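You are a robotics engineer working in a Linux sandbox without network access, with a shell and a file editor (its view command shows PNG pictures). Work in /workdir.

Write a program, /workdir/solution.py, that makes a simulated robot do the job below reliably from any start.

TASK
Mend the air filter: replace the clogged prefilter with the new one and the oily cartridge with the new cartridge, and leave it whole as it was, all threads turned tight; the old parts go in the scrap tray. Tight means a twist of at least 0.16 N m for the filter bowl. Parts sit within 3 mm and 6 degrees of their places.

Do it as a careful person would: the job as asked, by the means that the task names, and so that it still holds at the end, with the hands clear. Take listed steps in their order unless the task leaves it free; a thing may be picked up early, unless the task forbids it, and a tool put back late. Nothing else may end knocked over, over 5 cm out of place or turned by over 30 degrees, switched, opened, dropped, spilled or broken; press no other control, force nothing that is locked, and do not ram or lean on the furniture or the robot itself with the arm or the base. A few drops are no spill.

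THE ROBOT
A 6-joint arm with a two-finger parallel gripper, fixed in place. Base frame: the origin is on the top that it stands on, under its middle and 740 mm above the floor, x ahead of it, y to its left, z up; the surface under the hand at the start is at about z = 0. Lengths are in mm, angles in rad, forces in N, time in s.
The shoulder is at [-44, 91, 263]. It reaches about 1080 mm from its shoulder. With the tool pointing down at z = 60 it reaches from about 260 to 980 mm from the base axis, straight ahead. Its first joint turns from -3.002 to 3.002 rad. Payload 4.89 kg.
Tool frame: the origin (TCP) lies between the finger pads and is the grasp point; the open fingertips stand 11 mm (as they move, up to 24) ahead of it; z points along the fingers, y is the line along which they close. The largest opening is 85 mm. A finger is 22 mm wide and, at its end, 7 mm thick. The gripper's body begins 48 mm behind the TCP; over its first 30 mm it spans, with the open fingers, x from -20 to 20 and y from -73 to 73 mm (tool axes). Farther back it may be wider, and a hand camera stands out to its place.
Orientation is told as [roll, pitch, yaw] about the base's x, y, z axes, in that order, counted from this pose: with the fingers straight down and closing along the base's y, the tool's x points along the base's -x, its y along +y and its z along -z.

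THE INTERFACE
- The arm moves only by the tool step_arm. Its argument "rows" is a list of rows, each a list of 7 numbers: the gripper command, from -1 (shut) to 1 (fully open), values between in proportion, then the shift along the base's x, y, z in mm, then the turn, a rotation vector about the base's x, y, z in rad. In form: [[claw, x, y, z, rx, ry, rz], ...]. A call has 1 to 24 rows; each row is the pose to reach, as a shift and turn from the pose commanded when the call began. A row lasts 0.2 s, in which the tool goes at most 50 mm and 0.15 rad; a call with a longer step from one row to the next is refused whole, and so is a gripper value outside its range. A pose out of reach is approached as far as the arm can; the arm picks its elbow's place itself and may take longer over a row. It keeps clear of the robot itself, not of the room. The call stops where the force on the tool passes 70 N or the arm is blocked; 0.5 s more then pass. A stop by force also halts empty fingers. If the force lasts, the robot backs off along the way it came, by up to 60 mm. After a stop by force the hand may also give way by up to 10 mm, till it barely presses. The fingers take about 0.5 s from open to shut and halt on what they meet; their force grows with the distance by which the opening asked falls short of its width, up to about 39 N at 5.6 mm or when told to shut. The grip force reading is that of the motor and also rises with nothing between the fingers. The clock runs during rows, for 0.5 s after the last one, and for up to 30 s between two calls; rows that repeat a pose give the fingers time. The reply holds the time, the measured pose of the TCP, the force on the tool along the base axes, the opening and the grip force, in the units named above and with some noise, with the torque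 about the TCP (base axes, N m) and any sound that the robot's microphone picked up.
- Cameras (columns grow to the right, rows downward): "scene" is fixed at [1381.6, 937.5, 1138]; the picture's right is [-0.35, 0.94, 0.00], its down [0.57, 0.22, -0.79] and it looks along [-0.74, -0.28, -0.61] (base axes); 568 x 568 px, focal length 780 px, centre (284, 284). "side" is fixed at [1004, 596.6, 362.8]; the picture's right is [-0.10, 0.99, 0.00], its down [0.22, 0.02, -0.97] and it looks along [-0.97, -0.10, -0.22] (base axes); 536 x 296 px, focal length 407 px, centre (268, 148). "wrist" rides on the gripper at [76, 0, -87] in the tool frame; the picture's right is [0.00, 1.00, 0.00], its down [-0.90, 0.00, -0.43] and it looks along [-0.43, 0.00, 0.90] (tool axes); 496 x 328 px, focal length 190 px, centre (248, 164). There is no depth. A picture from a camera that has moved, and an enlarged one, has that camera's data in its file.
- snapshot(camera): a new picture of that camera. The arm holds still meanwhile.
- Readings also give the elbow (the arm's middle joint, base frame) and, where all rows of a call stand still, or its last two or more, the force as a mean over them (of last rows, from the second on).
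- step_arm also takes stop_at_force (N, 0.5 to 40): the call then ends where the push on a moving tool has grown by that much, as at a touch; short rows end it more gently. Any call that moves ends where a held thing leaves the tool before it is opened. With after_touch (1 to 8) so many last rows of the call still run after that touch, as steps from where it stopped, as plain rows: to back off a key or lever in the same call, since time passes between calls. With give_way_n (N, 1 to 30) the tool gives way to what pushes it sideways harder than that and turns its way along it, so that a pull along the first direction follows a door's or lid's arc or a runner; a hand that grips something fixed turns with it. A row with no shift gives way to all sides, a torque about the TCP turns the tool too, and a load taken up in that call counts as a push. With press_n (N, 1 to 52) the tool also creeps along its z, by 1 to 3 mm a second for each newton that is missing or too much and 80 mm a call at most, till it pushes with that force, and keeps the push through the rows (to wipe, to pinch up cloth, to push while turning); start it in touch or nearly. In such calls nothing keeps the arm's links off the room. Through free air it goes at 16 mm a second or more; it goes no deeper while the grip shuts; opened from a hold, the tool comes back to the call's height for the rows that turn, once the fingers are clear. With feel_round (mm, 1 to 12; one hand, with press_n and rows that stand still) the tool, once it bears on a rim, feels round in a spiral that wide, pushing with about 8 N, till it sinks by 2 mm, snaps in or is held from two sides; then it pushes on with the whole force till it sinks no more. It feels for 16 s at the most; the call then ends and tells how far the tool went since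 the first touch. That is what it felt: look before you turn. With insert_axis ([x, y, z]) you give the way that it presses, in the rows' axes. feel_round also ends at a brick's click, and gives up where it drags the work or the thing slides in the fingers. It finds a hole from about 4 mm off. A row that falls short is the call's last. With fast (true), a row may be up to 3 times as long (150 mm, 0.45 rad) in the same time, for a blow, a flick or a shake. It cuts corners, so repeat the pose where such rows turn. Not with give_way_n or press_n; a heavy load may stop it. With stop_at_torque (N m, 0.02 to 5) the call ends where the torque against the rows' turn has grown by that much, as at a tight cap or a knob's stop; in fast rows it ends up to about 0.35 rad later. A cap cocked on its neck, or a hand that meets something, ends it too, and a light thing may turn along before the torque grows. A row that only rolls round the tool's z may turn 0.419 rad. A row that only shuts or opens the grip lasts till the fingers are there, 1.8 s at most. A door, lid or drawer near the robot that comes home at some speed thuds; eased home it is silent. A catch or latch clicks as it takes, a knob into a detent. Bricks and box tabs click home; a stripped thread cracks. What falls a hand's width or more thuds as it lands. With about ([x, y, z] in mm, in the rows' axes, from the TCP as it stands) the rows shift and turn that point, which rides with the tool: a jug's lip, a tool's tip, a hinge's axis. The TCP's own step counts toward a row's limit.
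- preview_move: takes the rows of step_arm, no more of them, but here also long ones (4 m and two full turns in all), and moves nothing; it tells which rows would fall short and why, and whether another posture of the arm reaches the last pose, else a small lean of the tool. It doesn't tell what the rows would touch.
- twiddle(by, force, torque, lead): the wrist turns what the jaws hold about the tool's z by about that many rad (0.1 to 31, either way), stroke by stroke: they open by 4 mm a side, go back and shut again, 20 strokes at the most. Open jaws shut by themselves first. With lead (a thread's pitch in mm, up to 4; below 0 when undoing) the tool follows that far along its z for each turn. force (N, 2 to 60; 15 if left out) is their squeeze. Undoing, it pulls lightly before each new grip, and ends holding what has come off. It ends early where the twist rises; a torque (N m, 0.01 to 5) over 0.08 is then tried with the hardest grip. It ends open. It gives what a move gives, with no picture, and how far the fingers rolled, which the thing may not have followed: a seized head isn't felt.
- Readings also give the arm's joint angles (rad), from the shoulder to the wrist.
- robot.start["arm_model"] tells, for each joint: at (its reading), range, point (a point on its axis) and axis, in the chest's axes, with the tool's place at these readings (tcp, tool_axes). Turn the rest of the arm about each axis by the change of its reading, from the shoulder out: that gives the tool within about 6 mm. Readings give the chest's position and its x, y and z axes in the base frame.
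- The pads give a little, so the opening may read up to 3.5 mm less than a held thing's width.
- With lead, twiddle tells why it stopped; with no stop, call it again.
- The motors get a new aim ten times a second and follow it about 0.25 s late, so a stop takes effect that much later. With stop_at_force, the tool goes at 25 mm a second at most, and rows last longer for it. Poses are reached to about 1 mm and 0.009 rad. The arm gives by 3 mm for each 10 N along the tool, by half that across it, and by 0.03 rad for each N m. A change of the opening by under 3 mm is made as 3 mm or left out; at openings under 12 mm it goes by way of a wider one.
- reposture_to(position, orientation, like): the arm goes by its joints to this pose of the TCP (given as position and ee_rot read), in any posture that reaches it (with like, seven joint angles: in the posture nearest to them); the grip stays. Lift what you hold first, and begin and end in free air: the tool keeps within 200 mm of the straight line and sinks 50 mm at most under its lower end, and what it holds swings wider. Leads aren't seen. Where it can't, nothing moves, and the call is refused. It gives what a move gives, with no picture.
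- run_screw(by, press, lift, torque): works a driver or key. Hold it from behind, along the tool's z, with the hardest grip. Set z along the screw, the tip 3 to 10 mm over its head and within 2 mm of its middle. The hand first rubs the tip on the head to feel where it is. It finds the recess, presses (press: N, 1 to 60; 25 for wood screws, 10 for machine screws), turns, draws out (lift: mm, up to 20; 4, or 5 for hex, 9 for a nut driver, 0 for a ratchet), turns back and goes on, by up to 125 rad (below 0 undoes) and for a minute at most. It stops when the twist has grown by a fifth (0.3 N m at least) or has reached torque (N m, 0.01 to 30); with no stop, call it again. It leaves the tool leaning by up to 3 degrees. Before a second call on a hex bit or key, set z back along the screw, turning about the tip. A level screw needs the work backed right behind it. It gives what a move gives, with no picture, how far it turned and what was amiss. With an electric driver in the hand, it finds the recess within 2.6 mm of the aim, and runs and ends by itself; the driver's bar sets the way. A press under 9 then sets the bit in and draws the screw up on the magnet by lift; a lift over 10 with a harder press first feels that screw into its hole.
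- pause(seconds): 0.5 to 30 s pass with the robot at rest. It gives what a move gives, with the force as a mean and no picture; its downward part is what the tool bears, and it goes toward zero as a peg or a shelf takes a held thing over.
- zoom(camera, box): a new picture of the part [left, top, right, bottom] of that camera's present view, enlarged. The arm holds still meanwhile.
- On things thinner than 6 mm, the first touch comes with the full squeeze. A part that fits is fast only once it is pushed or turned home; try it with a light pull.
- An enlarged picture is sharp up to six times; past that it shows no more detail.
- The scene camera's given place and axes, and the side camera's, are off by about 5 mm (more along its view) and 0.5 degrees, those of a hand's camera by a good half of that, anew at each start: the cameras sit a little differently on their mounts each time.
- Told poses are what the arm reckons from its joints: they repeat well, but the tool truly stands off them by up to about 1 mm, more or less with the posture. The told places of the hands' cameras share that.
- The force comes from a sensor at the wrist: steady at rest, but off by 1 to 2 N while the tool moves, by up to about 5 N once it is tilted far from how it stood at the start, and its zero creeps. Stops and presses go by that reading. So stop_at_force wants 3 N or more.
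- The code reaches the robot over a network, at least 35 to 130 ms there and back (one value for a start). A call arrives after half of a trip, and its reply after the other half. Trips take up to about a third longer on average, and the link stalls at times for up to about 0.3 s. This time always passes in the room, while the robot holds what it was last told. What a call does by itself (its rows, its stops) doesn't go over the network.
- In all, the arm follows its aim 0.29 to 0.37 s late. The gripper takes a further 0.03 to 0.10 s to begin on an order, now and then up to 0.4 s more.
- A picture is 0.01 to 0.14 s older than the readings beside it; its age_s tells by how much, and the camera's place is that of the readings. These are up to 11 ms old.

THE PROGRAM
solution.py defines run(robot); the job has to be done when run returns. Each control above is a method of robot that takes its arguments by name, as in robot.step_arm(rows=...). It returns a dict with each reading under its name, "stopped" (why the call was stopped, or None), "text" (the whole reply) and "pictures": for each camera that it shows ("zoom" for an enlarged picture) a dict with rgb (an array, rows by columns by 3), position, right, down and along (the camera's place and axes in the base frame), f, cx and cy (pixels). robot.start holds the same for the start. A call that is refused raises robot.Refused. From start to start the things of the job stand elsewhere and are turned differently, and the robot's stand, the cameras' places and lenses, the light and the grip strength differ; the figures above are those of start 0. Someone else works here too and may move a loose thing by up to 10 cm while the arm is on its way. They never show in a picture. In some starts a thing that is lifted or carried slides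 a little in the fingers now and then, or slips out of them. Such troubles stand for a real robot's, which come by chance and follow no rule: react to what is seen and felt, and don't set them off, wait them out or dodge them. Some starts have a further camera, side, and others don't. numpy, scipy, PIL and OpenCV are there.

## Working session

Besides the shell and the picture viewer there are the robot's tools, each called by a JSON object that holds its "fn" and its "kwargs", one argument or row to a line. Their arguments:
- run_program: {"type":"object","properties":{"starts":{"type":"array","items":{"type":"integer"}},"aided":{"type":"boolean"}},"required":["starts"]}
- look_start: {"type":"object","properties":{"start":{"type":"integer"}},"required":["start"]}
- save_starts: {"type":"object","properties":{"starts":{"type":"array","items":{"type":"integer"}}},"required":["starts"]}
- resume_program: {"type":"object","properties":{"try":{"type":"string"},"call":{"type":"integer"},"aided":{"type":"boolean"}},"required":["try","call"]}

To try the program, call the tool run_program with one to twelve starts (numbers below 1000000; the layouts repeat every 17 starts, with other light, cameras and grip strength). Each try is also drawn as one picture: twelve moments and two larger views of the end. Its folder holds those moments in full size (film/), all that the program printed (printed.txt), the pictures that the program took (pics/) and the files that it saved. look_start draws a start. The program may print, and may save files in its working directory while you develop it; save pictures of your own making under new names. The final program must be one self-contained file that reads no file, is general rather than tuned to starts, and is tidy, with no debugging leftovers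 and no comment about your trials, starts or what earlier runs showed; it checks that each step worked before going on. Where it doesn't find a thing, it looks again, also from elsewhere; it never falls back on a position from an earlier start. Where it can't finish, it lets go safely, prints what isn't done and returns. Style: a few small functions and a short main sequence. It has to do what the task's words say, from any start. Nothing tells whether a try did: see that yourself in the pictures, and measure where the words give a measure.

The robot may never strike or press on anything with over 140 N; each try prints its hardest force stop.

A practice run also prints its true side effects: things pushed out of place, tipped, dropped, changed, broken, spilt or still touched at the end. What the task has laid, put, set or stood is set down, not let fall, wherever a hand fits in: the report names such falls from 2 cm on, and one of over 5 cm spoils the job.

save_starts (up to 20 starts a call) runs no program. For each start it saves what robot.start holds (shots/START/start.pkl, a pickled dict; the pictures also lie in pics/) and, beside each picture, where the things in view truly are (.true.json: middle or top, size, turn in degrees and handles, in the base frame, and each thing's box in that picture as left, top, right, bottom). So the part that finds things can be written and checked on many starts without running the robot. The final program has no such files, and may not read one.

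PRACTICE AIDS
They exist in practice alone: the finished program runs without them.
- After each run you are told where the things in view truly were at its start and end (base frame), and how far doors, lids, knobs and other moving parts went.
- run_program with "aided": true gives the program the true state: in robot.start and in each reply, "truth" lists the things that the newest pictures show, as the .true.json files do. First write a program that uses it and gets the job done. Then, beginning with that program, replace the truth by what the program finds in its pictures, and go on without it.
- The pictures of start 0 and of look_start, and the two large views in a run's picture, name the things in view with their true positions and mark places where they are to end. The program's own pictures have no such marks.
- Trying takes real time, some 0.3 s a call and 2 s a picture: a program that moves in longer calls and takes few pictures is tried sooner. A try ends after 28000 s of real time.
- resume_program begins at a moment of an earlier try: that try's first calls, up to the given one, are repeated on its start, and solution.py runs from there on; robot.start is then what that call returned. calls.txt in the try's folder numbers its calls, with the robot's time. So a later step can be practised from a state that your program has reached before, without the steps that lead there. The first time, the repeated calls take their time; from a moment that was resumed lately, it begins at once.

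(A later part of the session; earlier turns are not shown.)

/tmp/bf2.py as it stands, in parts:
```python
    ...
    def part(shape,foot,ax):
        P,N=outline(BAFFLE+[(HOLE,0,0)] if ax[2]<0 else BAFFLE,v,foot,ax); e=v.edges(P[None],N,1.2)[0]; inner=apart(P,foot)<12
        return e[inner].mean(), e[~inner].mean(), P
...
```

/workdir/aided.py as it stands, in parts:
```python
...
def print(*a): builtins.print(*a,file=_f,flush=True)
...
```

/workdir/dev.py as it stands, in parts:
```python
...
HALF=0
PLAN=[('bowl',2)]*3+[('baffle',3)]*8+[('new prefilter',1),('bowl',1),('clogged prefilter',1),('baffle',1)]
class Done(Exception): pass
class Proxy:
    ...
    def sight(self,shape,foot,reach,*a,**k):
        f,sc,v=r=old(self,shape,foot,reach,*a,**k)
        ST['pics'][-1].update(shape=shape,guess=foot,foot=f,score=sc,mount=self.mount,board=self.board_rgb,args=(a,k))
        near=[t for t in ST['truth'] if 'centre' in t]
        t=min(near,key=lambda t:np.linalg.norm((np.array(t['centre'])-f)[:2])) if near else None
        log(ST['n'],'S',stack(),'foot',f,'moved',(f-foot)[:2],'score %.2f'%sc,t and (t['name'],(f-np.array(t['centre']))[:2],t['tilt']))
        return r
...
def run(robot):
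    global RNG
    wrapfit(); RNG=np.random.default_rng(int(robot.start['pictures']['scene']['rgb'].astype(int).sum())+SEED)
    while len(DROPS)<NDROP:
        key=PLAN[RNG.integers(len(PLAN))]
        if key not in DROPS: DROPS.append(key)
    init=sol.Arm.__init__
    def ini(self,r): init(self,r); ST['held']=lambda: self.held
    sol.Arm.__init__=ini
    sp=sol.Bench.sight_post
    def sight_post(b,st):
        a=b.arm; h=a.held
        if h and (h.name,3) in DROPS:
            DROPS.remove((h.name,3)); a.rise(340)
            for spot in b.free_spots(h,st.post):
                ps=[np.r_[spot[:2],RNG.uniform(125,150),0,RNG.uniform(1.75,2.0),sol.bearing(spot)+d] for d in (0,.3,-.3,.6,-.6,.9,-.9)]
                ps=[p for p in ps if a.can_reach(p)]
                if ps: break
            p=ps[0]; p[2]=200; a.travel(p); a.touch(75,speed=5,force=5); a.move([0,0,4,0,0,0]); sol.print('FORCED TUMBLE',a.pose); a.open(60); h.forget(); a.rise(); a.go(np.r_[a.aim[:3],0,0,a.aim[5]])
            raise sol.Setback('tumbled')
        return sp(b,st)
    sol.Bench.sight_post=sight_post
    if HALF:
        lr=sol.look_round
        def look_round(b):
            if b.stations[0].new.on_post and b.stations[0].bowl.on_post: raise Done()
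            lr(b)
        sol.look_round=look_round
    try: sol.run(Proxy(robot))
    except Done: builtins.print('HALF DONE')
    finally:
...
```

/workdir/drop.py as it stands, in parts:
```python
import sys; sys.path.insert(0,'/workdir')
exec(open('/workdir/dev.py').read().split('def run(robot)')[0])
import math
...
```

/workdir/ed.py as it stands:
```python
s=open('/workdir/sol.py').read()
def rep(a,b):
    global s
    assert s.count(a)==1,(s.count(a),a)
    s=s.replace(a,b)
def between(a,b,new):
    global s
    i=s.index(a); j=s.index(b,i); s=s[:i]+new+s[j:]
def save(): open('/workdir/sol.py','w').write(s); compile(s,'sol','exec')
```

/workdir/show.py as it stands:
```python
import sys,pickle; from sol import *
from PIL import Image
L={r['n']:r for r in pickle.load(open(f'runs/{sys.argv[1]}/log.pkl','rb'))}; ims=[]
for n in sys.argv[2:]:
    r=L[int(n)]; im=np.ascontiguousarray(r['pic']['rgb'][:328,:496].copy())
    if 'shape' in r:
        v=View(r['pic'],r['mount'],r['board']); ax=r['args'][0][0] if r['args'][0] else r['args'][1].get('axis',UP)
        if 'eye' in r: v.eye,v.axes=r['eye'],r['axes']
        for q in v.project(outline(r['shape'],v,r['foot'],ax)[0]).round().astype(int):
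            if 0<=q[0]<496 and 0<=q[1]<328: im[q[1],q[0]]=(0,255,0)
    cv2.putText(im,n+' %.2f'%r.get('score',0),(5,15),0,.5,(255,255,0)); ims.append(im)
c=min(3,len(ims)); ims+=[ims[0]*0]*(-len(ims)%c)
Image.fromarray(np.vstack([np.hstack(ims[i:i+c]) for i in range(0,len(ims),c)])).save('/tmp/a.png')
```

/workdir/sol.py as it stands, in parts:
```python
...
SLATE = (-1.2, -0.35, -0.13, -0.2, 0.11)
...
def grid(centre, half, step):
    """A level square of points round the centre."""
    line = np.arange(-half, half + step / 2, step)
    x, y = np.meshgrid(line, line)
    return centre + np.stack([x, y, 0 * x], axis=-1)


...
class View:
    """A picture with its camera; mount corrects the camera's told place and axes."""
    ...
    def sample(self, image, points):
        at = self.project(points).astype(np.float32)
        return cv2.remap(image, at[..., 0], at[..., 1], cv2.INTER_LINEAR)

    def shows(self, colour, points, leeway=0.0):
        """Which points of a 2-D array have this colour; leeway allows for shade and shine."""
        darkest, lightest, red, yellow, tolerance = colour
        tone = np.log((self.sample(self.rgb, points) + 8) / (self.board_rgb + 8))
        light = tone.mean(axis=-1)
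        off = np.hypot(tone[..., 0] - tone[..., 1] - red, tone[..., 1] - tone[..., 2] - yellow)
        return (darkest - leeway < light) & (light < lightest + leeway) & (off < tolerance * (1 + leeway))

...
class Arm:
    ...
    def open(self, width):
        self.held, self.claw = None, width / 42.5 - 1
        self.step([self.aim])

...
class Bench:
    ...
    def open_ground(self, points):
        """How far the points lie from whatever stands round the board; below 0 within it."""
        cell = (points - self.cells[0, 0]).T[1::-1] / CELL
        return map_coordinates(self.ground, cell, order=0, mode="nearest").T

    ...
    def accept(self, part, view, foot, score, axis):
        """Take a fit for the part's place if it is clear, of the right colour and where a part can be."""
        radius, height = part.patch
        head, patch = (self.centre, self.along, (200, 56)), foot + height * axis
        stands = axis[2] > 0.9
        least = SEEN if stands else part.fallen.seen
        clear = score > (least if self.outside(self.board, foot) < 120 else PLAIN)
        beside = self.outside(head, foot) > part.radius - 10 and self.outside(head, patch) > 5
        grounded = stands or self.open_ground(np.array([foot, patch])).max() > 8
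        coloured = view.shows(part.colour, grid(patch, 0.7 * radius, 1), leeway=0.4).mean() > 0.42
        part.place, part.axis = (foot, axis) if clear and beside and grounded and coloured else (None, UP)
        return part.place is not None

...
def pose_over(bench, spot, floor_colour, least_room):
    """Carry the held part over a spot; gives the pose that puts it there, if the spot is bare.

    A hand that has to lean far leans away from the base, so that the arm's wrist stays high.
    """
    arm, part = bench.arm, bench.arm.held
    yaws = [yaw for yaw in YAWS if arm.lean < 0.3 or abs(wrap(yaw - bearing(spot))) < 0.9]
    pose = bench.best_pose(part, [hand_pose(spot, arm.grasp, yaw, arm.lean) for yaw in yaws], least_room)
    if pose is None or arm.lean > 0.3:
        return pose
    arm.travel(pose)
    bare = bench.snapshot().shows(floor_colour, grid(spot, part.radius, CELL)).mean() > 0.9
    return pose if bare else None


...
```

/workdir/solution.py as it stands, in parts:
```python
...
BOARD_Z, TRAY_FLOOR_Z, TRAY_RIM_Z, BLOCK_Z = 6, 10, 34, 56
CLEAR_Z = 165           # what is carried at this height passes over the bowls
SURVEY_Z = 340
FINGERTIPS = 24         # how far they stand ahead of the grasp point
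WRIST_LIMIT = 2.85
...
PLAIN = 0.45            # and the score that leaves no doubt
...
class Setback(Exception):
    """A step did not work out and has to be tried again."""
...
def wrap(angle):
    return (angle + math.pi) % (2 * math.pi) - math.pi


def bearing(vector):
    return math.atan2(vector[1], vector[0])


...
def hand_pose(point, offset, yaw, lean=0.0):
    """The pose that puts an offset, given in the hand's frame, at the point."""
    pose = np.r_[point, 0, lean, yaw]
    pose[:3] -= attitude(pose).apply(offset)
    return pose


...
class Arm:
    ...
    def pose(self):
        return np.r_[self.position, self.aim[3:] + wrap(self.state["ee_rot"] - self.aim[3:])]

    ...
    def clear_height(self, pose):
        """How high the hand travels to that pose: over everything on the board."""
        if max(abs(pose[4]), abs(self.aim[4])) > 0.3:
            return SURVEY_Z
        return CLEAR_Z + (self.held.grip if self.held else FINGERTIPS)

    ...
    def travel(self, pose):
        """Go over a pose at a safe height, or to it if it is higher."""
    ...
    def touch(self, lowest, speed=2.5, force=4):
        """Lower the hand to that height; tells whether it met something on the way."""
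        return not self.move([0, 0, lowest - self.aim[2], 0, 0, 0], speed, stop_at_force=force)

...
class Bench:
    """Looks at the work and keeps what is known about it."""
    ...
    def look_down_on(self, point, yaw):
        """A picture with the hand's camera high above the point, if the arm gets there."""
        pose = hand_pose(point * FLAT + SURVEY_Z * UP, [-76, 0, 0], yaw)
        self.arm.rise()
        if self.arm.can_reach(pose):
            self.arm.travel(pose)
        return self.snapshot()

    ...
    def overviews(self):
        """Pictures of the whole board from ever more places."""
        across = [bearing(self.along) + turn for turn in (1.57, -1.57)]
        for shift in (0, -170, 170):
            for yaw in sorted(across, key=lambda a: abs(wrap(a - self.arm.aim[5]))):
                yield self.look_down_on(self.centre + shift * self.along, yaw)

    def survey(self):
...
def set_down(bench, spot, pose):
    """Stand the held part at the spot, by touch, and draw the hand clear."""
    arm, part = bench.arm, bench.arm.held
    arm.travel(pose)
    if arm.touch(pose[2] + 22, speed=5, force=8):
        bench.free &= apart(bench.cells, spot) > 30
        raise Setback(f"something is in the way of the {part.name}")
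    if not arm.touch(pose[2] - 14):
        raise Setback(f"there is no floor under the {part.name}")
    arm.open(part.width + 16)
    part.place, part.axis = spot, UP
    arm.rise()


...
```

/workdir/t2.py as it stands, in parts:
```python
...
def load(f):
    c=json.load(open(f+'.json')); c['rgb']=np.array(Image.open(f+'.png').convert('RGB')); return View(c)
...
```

```bash
cd /workdir; for s in 82 87 79 86 88 75 81; do echo == $s; cat runs/047_start$s/printed.txt | cut -c1-150 | head -12; done; grep -E "^[0-9]+ (S|L) " runs/047_start82/out.txt | awk '$1>100' | head -24 | cut -c1-220
```

```text
== 82
101 Trying again: the baffle slipped out of the fingers.
157 FORCED DROP ('new prefilter', 1) 8
158 Trying again: the new prefilter slipped out of the fingers.
206 FORCED TUMBLE [ 45.6  520.4  274.    -3.11   1.33  -1.63]
209 Trying again: tumbled.
235 Trying again: the baffle is not where it was.
254 Trying again: the baffle is not where it was.
277 Trying again: the baffle is not where it was.
294 Trying again: the baffle is not where it was.
319 Trying again: the baffle is not where it was.
338 Trying again: the baffle is not where it was.
365 Stopped, because the baffle is not where it was. Not done: replace the prefilter, replace the cartridge.
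== 87
139 FORCED DROP ('new prefilter', 1) 8
140 Trying again: the new prefilter slipped out of the fingers.
204 FORCED TUMBLE [ 375.   -380.6   308.7    -3.14    1.26   -3.93]
207 Trying again: tumbled.
317 Trying again: the baffle was not found.
427 Trying again: the baffle was not found.
529 Trying again: the baffle is not where it was.
637 Trying again: the baffle is not where it was.
747 Trying again: the baffle was not found.
855 Trying again: the baffle was not found.
955 Stopped, because the baffle is not where it was. Not done: replace the prefilter, replace the cartridge.
calls 955 t 1165.7
== 79
179 FORCED TUMBLE [ 371.3  -348.1   306.1    -3.13    1.16   -3.88]
182 Trying again: tumbled.
270 FORCED DROP ('bowl', 2) 5
271 Trying again: the bowl slipped out of the fingers.
HALF DONE
calls 378 t 565.2
== 86
133 FORCED DROP ('new prefilter', 1) 6
134 Trying again: the new prefilter slipped out of the fingers.
198 FORCED TUMBLE [ 79.3  554.   131.2   -3.15   1.23  -1.72]
201 Trying again: tumbled.
236 Trying again: the bowl is not where it was.
HALF DONE
calls 351 t 591.8
== 88
137 FORCED DROP ('new prefilter', 1) 6
138 Trying again: the new prefilter slipped out of the fingers.
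195 FORCED DROP ('bowl', 2) 8
196 Trying again: the bowl slipped out of the fingers.
HALF DONE
calls 323 t 522.1
== 75
164 Trying again: the arm was stopped (stopped in row 15: the arm was blocked (forearm on something outside); the commanded pose is now the measured o
166 Trying again: the arm was stopped (stopped in row 3: the arm was blocked (forearm on something outside); the commanded pose is now the measured on
168 Trying again: the arm was stopped (stopped in row 4: the arm was blocked (forearm on something outside); the commanded pose is now the measured on
210 FORCED DROP ('bowl', 2) 7
211 Trying again: the bowl slipped out of the fingers.
HALF DONE
calls 339 t 605.3
== 81
163 Trying again: the arm was stopped (stopped in row 13: the arm was blocked; the commanded pose is now the measured one).
204 FORCED DROP ('bowl', 2) 7
205 Trying again: the bowl slipped out of the fingers.
309 Trying again: the bowl was not found.
410 Trying again: the bowl was not found.
513 Trying again: the bowl was not found.
616 Trying again: the bowl was not found.
717 Trying again: the bowl was not found.
820 Trying again: the bowl was not found.
923 Stopped, because the bowl was not found. Not done: replace the prefilter, replace the cartridge.
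calls 923 t 1712.5
105 S put_aside>fetch>pick_up>locate>fell_on_post foot [173.11 473.77   0.  ] moved [-0.25 -0.55] score 0.64 ('clogged prefilter', array([ 0.11, -0.23]), 0)
106 S put_aside>fetch>pick_up>locate>fell_on_post foot [173.01 473.87   0.  ] moved [-0.35 -0.45] score 0.32 ('clogged prefilter', array([ 0.01, -0.13]), 0)
110 S put_aside>fetch>pick_up>locate>examine foot [351.2  618.59   6.  ] moved [2.2  0.65] score 0.60 ('baffle', array([0.2 , 0.59]), 0)
114 S put_aside>fetch>pick_up>take_from_bench>confirm foot [350.9  618.14   6.  ] moved [-0.3  -0.45] score 0.55 ('baffle', array([-0.1 ,  0.14]), 0)
116 S put_aside>fetch>pick_up>take_from_bench>confirm foot [351.5  618.44   6.  ] moved [0.6 0.3] score 0.49 ('baffle', array([0.5 , 0.44]), 0)
132 S scrap>fetch>pick_up>take_from_post>sight_post foot [172.91 474.12   0.  ] moved [-0.45 -0.2 ] score 0.64 ('clogged prefilter', array([-0.09,  0.12]), 0)
151 S mount>fetch>pick_up>take_from_bench>confirm foot [105.79 398.72   6.  ] moved [-0.05 -0.95] score 0.67 ('new prefilter', array([-0.21, -0.28]), 0)
153 S mount>fetch>pick_up>take_from_bench>confirm foot [106.04 398.52   6.  ] moved [ 0.25 -0.2 ] score 0.64 ('new prefilter', array([ 0.04, -0.48]), 0)
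157 S mount>sight_held foot [106.19 398.57   6.  ] moved [0.15 0.05] score 0.46 ('new prefilter', array([ 0.19, -0.43]), 0)
161 S mount>fetch>pick_up>locate>fell_on_post foot [172.91 473.97   0.  ] moved [ 0.   -0.15] score 0.69 ('filter head', array([-30.09, -30.03]), 0)
162 S mount>fetch>pick_up>locate>fell_on_post foot [172.86 473.92   0.  ] moved [-0.05 -0.2 ] score 0.41 ('filter head', array([-30.14, -30.08]), 0)
166 S mount>fetch>pick_up>locate>examine foot [106.83 400.71   6.  ] moved [3.8 2.8] score 0.68 ('new prefilter', array([-0.17,  0.71]), 0)
170 S mount>fetch>pick_up>take_from_bench>confirm foot [106.73 399.61   6.  ] moved [-0.1 -1.1] score 0.68 ('new prefilter', array([-0.27, -0.39]), 0)
172 S mount>fetch>pick_up>take_from_bench>confirm foot [107.08 399.76   6.  ] moved [0.35 0.15] score 0.63 ('new prefilter', array([ 0.08, -0.24]), 0)
176 S mount>sight_held foot [107.58 399.11   6.  ] moved [ 0.5  -0.65] score 0.46 ('new prefilter', array([ 0.58, -0.89]), 0)
179 S mount>sight_post foot [172.86 473.72   0.  ] moved [-0.05 -0.4 ] score 0.68 ('new prefilter', array([-0.14, -0.28]), 0)
180 S mount>sight_held foot [172.83 473.21 164.2 ] moved [ 0.35 -0.45] score 0.42 ('new prefilter', array([-0.17, -0.79]), 0)
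189 S mount>fetch>pick_up>take_from_bench>confirm foot [ 45.19 519.49   6.  ] moved [ 0.2  -0.45] score 0.50 ('baffle', array([ 0.19, -0.51]), 0)
191 S mount>fetch>pick_up>take_from_bench>confirm foot [ 45.49 519.94   6.  ] moved [0.3  0.45] score 0.50 ('baffle', array([ 0.49, -0.06]), 0)
195 S mount>sight_held foot [ 45.84 519.84   6.  ] moved [ 0.35 -0.1 ] score 0.32 ('baffle', array([ 0.84, -0.16]), 0)
212 S mount>fetch>pick_up>locate>fell_on_post foot [172.96 473.72   0.  ] moved [0.1 0. ] score 0.62 ('new prefilter', array([-0.04, -0.28]), 0)
213 S mount>fetch>pick_up>locate>fell_on_post foot [165.36 465.77   0.  ] moved [-7.5  -7.95] score 0.37 ('new prefilter', array([-7.64, -8.23]), 0)
217 S mount>fetch>pick_up>locate>examine foot [159.97 431.05   6.  ] moved [-13.   11.1] score 0.13 ('new prefilter', array([-13.03, -42.95]), 0)
218 L mount>fetch>pick_up>locate>examine foot [178.61 421.49  21.66] axis [ 0.59 -0.63 -0.51] score 0.19 ('new prefilter', array([ 10.  , -57.24, -64.16]), 0)
```

```bash
cd /workdir; awk '$1>=224 && $1<=256' runs/047_start82/out.txt | cut -c1-230 | sed 's/mount>fetch>pick_up>//'; grep -E "^[0-9]+ (S|L|SAY) " runs/047_start79/out.txt | awk '$1>182 && $1<235' | cut -c1-200| sed 's/mount>fetch>pick_up>//' | tail -12
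```

```text
224 P locate>overviews>look_down_on>snapshot
225 S locate>examine foot [-45.59 558.06   0.  ] moved [-15.4    3.45] score 0.24 ('baffle', array([-6.59,  3.06]), 180)
226 L locate>examine foot [-34.08 555.92  21.66] axis [-0.18  0.84 -0.51] score 0.27 ('baffle', array([ 3.59,  7.23, 10.84]), 180)
226 L locate>examine foot [-38.77 555.73  15.  ] axis [ 0.  0. -1.] score 0.44 ('baffle', array([0.23, 0.73, 0.5 ]), 180)
228 M locate>overviews>look_down_on>travel>go 4  t 375.0 [149.2, 557.8, 340.2] [-0.004, 0.057, 2.353] F [-0.1, 0.4, 0.0] T 0.0 w 41.2 j -1.157   
229 P locate>overviews>look_down_on>snapshot
230 S locate>examine foot [-46.71 556.98   0.  ] moved [-14.4   4.4] score 0.37 ('baffle', array([-7.71,  1.98]), 180)
231 L locate>examine foot [-33.1  558.18  21.66] axis [ 0.81 -0.29 -0.51] score 0.22 ('baffle', array([11.98,  1.01, 10.84]), 180)
231 L locate>examine foot [-38.51 554.6   15.  ] axis [ 0.  0. -1.] score 0.44 ('baffle', array([ 0.49, -0.4 ,  0.5 ]), 180)
232 M take_from_bench>open 1  t 378.4 [149.2, 557.8, 340.1] [-0.004, 0.057, 2.353] F [0.0, -0.1, -0.1] T 0.01 w 54.0 j -1.157   
234 M take_from_bench>travel>go 10  t 381.5 [-37.8, 554.5, 189.1] [-0.002, 0.039, 2.163] F [0.0, 0.4, -0.6] T 0.0 w 54.0 j -0.646   
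235 L take_from_bench>confirm foot [-38.96 555.65  15.  ] axis [ 0.  0. -1.] score 0.41 ('baffle', array([0.04, 0.65, 0.5 ]), 180)
235 SAY Trying again: the baffle is not where it was.
236 M locate>fell_on_post>travel>go 13  t 385.3 [172.7, 473.8, 189.0] [0.0, 0.023, 0.784] F [-0.5, 0.6, 0.2] T -0.01 w 54.0 j 0.272   
237 M locate>fell_on_post>open 1  t 386.4 [172.8, 473.8, 189.0] [0.005, 0.03, 0.784] F [-0.6, 0.3, 0.3] T 0.02 w 41.2 j 0.269   
238 S locate>fell_on_post foot [172.96 473.82   0.  ] moved [0.1 0.1] score 0.63 ('new prefilter', array([-0.04, -0.18]), 0)
239 S locate>fell_on_post foot [170.21 469.82   0.  ] moved [-2.65 -3.9 ] score 0.26 ('new prefilter', array([-2.79, -4.18]), 0)
241 M locate>overviews>look_down_on>travel>go 15  t 390.7 [257.0, 450.2, 340.1] [0.004, 0.022, -0.781] F [-0.2, 0.5, 0.3] T 0.0 w 41.2 j 1.653   
242 P locate>overviews>look_down_on>snapshot
243 S locate>examine foot [159.25 430.2    6.  ] moved [-13.75  10.25] score 0.14 ('new prefilter', array([-13.75, -43.8 ]), 0)
244 L locate>examine foot [178.7  421.39  21.66] axis [ 0.56 -0.65 -0.51] score 0.17 ('new prefilter', array([  9.9 , -57.51, -64.16]), 0)
244 L locate>examine foot [174.96 424.25  21.  ] axis [ 0.  0. -1.] score 0.11 ('new prefilter', array([  1.96, -49.75, -68.5 ]), 0)
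246 M locate>overviews>look_down_on>travel>go 20  t 397.9 [163.1, 544.1, 339.9] [-0.004, 0.018, 1.946] F [-0.2, 0.5, -0.1] T 0.01 w 41.2 j -0.799   
247 M locate>overviews>look_down_on>travel>go 6  t 399.9 [149.2, 557.9, 339.8] [-0.002, 0.018, 2.353] F [-0.4, 0.6, -0.1] T 0.0 w 41.2 j -1.173   
248 P locate>overviews>look_down_on>snapshot
249 S locate>examine foot [-46.61 556.76   0.  ] moved [-14.2    4.15] score 0.37 ('baffle', array([-7.61,  1.76]), 180)
250 L locate>examine foot [-34.31 554.6   21.66] axis [-0.34  0.79 -0.51] score 0.30 ('baffle', array([ 2.13,  5.52, 10.84]), 180)
250 L locate>examine foot [-38.48 554.36  15.  ] axis [ 0.  0. -1.] score 0.45 ('baffle', array([ 0.52, -0.64,  0.5 ]), 180)
251 M take_from_bench>open 1  t 403.1 [149.2, 557.9, 339.8] [-0.002, 0.018, 2.353] F [-0.3, 0.4, 0.0] T 0.01 w 54.4 j -1.173   
253 M take_from_bench>travel>go 10  t 406.2 [-38.2, 554.5, 189.4] [-0.002, 0.011, 2.157] F [-0.1, 0.4, 0.0] T 0.01 w 54.0 j -0.648   
254 L take_from_bench>confirm foot [-39.03 555.76  15.  ] axis [ 0.  0. -1.] score 0.41 ('baffle', array([-0.03,  0.76,  0.5 ]), 180)
254 SAY Trying again: the baffle is not where it was.
255 M locate>fell_on_post>travel>go 13  t 410.0 [173.2, 473.7, 188.9] [0.002, 0.005, 0.782] F [-0.4, 0.6, -0.4] T 0.0 w 54.0 j 0.274   
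256 M locate>fell_on_post>open 1  t 411.2 [173.1, 473.7, 188.8] [0.001, 0.007, 0.782] F [-0.5, 0.6, -0.4] T 0.03 w 41.2 j 0.274   
185 S locate>fell_on_post foot [ 264.   -507.44    0.  ] moved [ 0.35 -0.25] score 0.63 ('new prefilter', array([-0.  ,  0.56]), 0)
186 S locate>fell_on_post foot [ 264.1  -498.99    0.  ] moved [0.45 8.2 ] score 0.40 ('new prefilter', array([0.1 , 9.01]), 0)
190 S locate>examine foot [ 323.78 -473.5     6.  ] moved [ 2.15 -1.7 ] score 0.18 ('baffle', array([-1.22, -0.5 ]), 121)
191 L locate>examine foot [ 331.68 -473.77   21.66] axis [-0.86  0.07 -0.51] score 0.50 ('baffle', array([ 0.25, -0.23, -0.16]), 121)
191 L locate>examine foot [ 329.34 -473.74   21.  ] axis [ 0.  0. -1.] score 0.24 ('baffle', array([ 4.34, -0.74, -4.5 ]), 121)
196 L take_from_bench>confirm foot [ 330.68 -473.22   21.66] axis [-0.86  0.07 -0.51] score 0.52 ('baffle', array([-0.75,  0.32, -0.16]), 121)
198 L take_from_bench>confirm foot [ 330.23 -473.47   21.66] axis [-0.86  0.07 -0.51] score 0.40 ('baffle', array([-1.2 ,  0.07, -0.16]), 121)
```

```bash
cd /workdir; python show.py 047_start82 231 235; python - <<'E'
import sys,pickle; sys.path.insert(0,'/workdir')
from sol import *
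np.set_printoptions(precision=2,suppress=True,linewidth=200)
for run,ns in (('047_start82',(226,231,235,254)),('047_start79',(191,196,198))):
  L={r['n']:r for r in pickle.load(open(f'/workdir/runs/{run}/log.pkl','rb'))}
  for n in ns:
    r=L[n]; v=View(r['pic'],r['mount'],r['board']); v.eye,v.axes=r['eye'],r['axes']
    ax=r['args'][0][0]; patch=r['foot']+6*ax
    g=grid(patch,10.5,1)
    tone=np.log((v.sample(v.rgb,g)+8)/(v.board_rgb+8)).reshape(-1,3)
    print(n,ax,v.shows(SLATE,g,.4).mean().round(2),np.percentile(tone.mean(1),[10,50,90]),np.percentile(tone[:,0]-tone[:,1],[10,50,90]),np.percentile(tone[:,1]-tone[:,2],[10,50,90]))
E
grep -E "^[0-9]+ (S|L|SAY) " runs/047_start87/out.txt | awk '$1>515 && $1<530' | cut -c1-200| sed 's/mount>fetch>pick_up>//' | tail -8
```

```text
226 [ 0.  0. -1.] 0.95 [-1.19 -0.45 -0.36] [-0.15 -0.14 -0.13] [-0.22 -0.21 -0.2 ]
231 [ 0.  0. -1.] 0.95 [-1.1  -0.38 -0.29] [-0.15 -0.14 -0.13] [-0.22 -0.21 -0.2 ]
235 [ 0.  0. -1.] 0.97 [-1.09 -0.41 -0.4 ] [-0.15 -0.14 -0.13] [-0.22 -0.21 -0.2 ]
254 [ 0.  0. -1.] 0.97 [-1.05 -0.39 -0.37] [-0.15 -0.14 -0.13] [-0.21 -0.21 -0.2 ]
191 [ 0.  0. -1.] 0.81 [-1.3  -0.64 -0.29] [-0.16 -0.09  0.02] [-0.26 -0.18 -0.09]
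196 [-0.86  0.07 -0.51] 0.8 [-1.11 -0.66 -0.49] [-0.18 -0.09  0.  ] [-0.31 -0.17 -0.1 ]
198 [-0.86  0.07 -0.51] 0.65 [-1.4  -0.92 -0.22] [-0.17 -0.1   0.07] [-0.29 -0.18 -0.03]
518 S locate>examine foot [ 221.58 -528.33    6.  ] moved [ 4.5  -2.05] score 0.11 ('new prefilter', array([-42.42, -19.33]), 0)
519 L locate>examine foot [ 221.37 -525.11   21.66] axis [ 0.84 -0.19 -0.51] score 0.14 ('new prefilter', array([-36.34, -17.53, -64.16]), 0)
519 L locate>examine foot [ 224.11 -534.94   21.  ] axis [ 0.  0. -1.] score 0.11 ('filter head', array([-38.89,  15.06, -43.5 ]), 0)
524 S locate>examine foot [ 259.35 -657.93    6.  ] moved [10.25 -5.7 ] score 0.25 ('baffle', array([ -3.65, -65.93]), 0)
525 L locate>examine foot [ 253.3  -663.08   21.66] axis [ 0.54  0.67 -0.51] score 0.37 ('baffle', array([ -5.68, -66.03, -89.16]), 0)
525 L locate>examine foot [ 250.05 -655.81   21.  ] axis [ 0.  0. -1.] score 0.20 ('baffle', array([-12.95, -63.81, -93.5 ]), 0)
529 L take_from_bench>confirm foot [ 262.8  -651.76   21.66] axis [ 0.72  0.47 -0.51] score 0.16 ('oily cartridge', array([  4.2 , -56.23, -64.16]), 0)
529 SAY Trying again: the baffle is not where it was.
```

View /tmp/a.png

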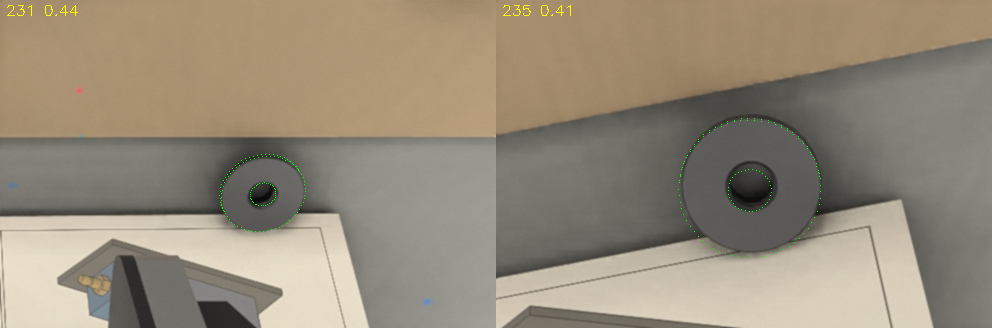

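```bash
cd /workdir; grep -E "rectangle|fit_mount" runs/047_start81/out.txt | head -5 | cut -c1-200; awk '$1>=196 && $1<=206' runs/047_start81/out.txt | cut -c1-200; grep -E "^[0-9]+ P " runs/047_start81/out.txt | awk '$1>205 && $1<310 {print $1}' | tr '\n' ' '; python show.py 047_start81 $(grep -E "^[0-9]+ P " runs/047_start81/out.txt | awk '$1>205 && $1<310 {print $1}' | tail -6); python - <<'E'
from PIL import Image
import glob
a=Image.open('/tmp/a.png'); f=Image.open(sorted(glob.glob('/workdir/runs/047_start81/film/*'))[-1])
o=Image.new('RGB',(a.width,a.height+f.height)); o.paste(a,(0,0)); o.paste(f,(0,a.height)); o.save('/tmp/a.png')
E
```

```text
   rectangle [347.9, -218.8, 0.0] [-1.0, 0.0, 0.0] [148.0, 62.0]
   rectangle [346.9, -217.8, 0.0] [-1.0, 0.0, 0.0] [150.0, 62.0]
   fit_mount [2.883, -0.188, 5.564, 0.002, -0.003, -0.001] [[392.355, -213.075, 0.0], [308.325, -213.161, 0.0]] 0.11
   rectangle [351.3, -258.1, 0.0] [1.0, 0.0, 0.0] [619.2, 280.7]
   rectangle [140.3, -321.1, 0.0] [1.0, 0.0, 0.0] [116.0, 88.0]
196 M mount>fetch>pick_up>take_from_bench>travel>go 20  t 336.2 [554.4, -205.2, 188.5] [-0.002, 0.004, -0.593] F [0.0, 0.2, 0.0] T -0.02 w 66.4 j -0.052   
197 M mount>fetch>pick_up>take_from_bench>travel>go 2  t 337.4 [554.3, -205.3, 188.5] [-0.002, 0.002, -0.593] F [-0.1, 0.1, -0.1] T -0.02 w 66.4 j -0.052   
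198 S mount>fetch>pick_up>take_from_bench>confirm foot [ 555.84 -206.47    6.  ] moved [ 1.5  -1.35] score 0.69 ('filter bowl', array([-0.16, -0.47]), 0)
199 M mount>fetch>pick_up>take_from_bench>go 5  t 339.2 [555.9, -206.9, 136.9] [-0.002, 0.002, -0.593] F [0.5, 0.3, 0.3] T -0.01 w 66.4 j -0.052   
200 S mount>fetch>pick_up>take_from_bench>confirm foot [ 555.84 -206.02    6.  ] moved [0.   0.45] score 0.67 ('filter bowl', array([-0.16, -0.02]), 0)
201 M mount>fetch>pick_up>take_from_bench>go 4  t 340.8 [555.4, -206.0, 137.1] [-0.002, 0.002, -0.585] F [0.4, 0.4, 0.1] T 0.01 w 66.4 j -0.061   
202 M mount>fetch>pick_up>take_from_bench>touch 16 {'stop_at_force': 8} t 344.7 [555.5, -206.2, 63.5] [-0.002, 0.002, -0.585] F [0.2, 0.3, 0.5] T 0.01 w 66.4 j -0.059   
203 M mount>fetch>pick_up>take_from_bench>close_on 1  t 346.5 [555.5, -206.1, 63.8] [-0.002, 0.002, -0.585] F [0.6, 0.3, 0.3] T 0.0 w 46.0 j -0.061   
204 S mount>sight_held foot [ 555.44 -205.82    6.  ] moved [-0.4  0.2] score 0.65 ('filter bowl', array([0.44, 0.18]), 0)
204 SAY FORCED DROP ('bowl', 2) 7
205 M mount>sight_post>travel>rise>go 14  t 350.9 [555.5, -205.9, 222.6] [-0.002, -0.002, -0.585] F [-0.1, -0.2, 0.0] T -0.04 w 0.0 j -0.061  thud 
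205 SAY Trying again: the bowl slipped out of the fingers.
206 M mount>fetch>pick_up>locate>fell_on_post>travel>go 20  t 355.6 [392.9, -213.7, 188.4] [0.002, 0.0, -3.14] F [0.1, 0.7, 0.2] T -0.01 w 0.0 j 2.224   
213 225 234 248 259 275 289 305 
```

View /tmp/a.png

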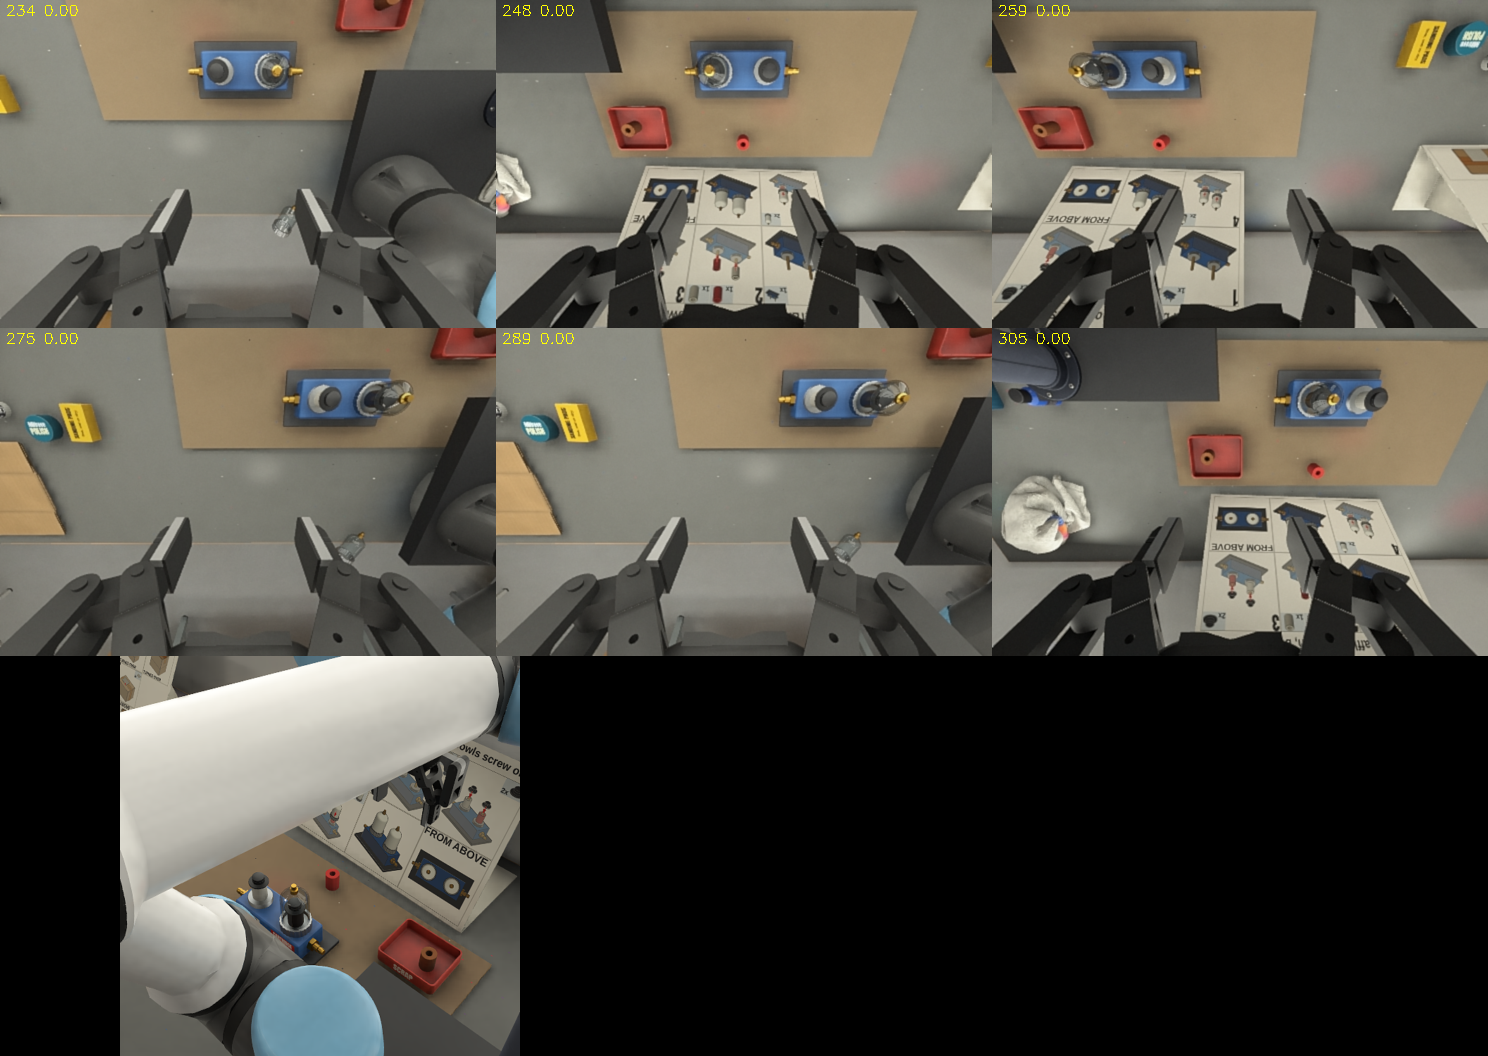

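```bash
cd /workdir; python - <<'E'
import ed
ed.rep('''CLEAR_Z = 165           # what is carried at this height passes over the bowls
''','''CLEAR_Z = 165           # what is carried at this height passes over the bowls
SAG = 25                # allowance for a part that has slid down in the fingers
''')
ed.rep("return CLEAR_Z + (self.held.grip if self.held else FINGERTIPS)","return CLEAR_Z + (self.held.grip + SAG if self.held else FINGERTIPS)")
ed.rep("self.open_ground(np.array([foot, patch])).max() > 8","self.open_ground(np.array([foot, patch])).max() > 2")
ed.rep('''    if arm.touch(pose[2] + 22, speed=5, force=8):
        raise Setback(f"something is in the way of the {part.name}")
    if not arm.touch(pose[2] - 14):
''','''    if arm.touch(pose[2] + 22, speed=5, force=8):
        if bench.sight(part.shape, spot, 5)[1] < PLAIN:
            raise Setback(f"something is in the way of the {part.name}")
    elif not arm.touch(pose[2] - 14):
''')
ed.rep('''    arm.travel(pose)
    bare = bench''','''    arm.travel(hand_pose(spot, arm.grasp - [20, 0, 0], pose[5], arm.lean))
    bare = bench''')
ed.rep('''    """Carry the held part over a spot; gives the pose that puts it there, if the spot is bare.
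''','''    """Look past the held part at a spot; gives the pose that puts it there, if the spot is bare.
''')
ed.rep('''        across = [bearing(self.along) + turn for turn in (1.57, -1.57)]
        for shift in (0, -170, 170):
            for yaw in sorted(across, key=lambda a: abs(wrap(a - self.arm.aim[5]))):
                yield self.look_down_on(self.centre + shift * self.along, yaw)
''','''        across = [bearing(self.along) + turn for turn in (1.57, -1.57)]
        for shift in (0, -170, 170):
            for yaw in sorted(across, key=lambda a: abs(wrap(a - self.arm.aim[5]))):
                yield self.look_down_on(self.centre + shift * self.along, yaw)
''')
ed.save()
E
python - <<'E'
s=open('/workdir/dev.py').read()
s=s.replace("PLAN=[('bowl',2)]*3+[('baffle',3)]*8+[('new prefilter',1),('bowl',1),('clogged prefilter',1),('baffle',1)]","PLAN=[('bowl',2)]*3+[('baffle',2)]*2+[('new prefilter',1),('bowl',1),('clogged prefilter',1),('baffle',1)]")
i=s.index("    sp=sol.Bench.sight_post"); j=s.index("    if HALF:")
s=s[:i]+s[j:]
open('/workdir/dev.py','w').write(s)
E
cp dev.py solution.py
```

```text
(no output)
```

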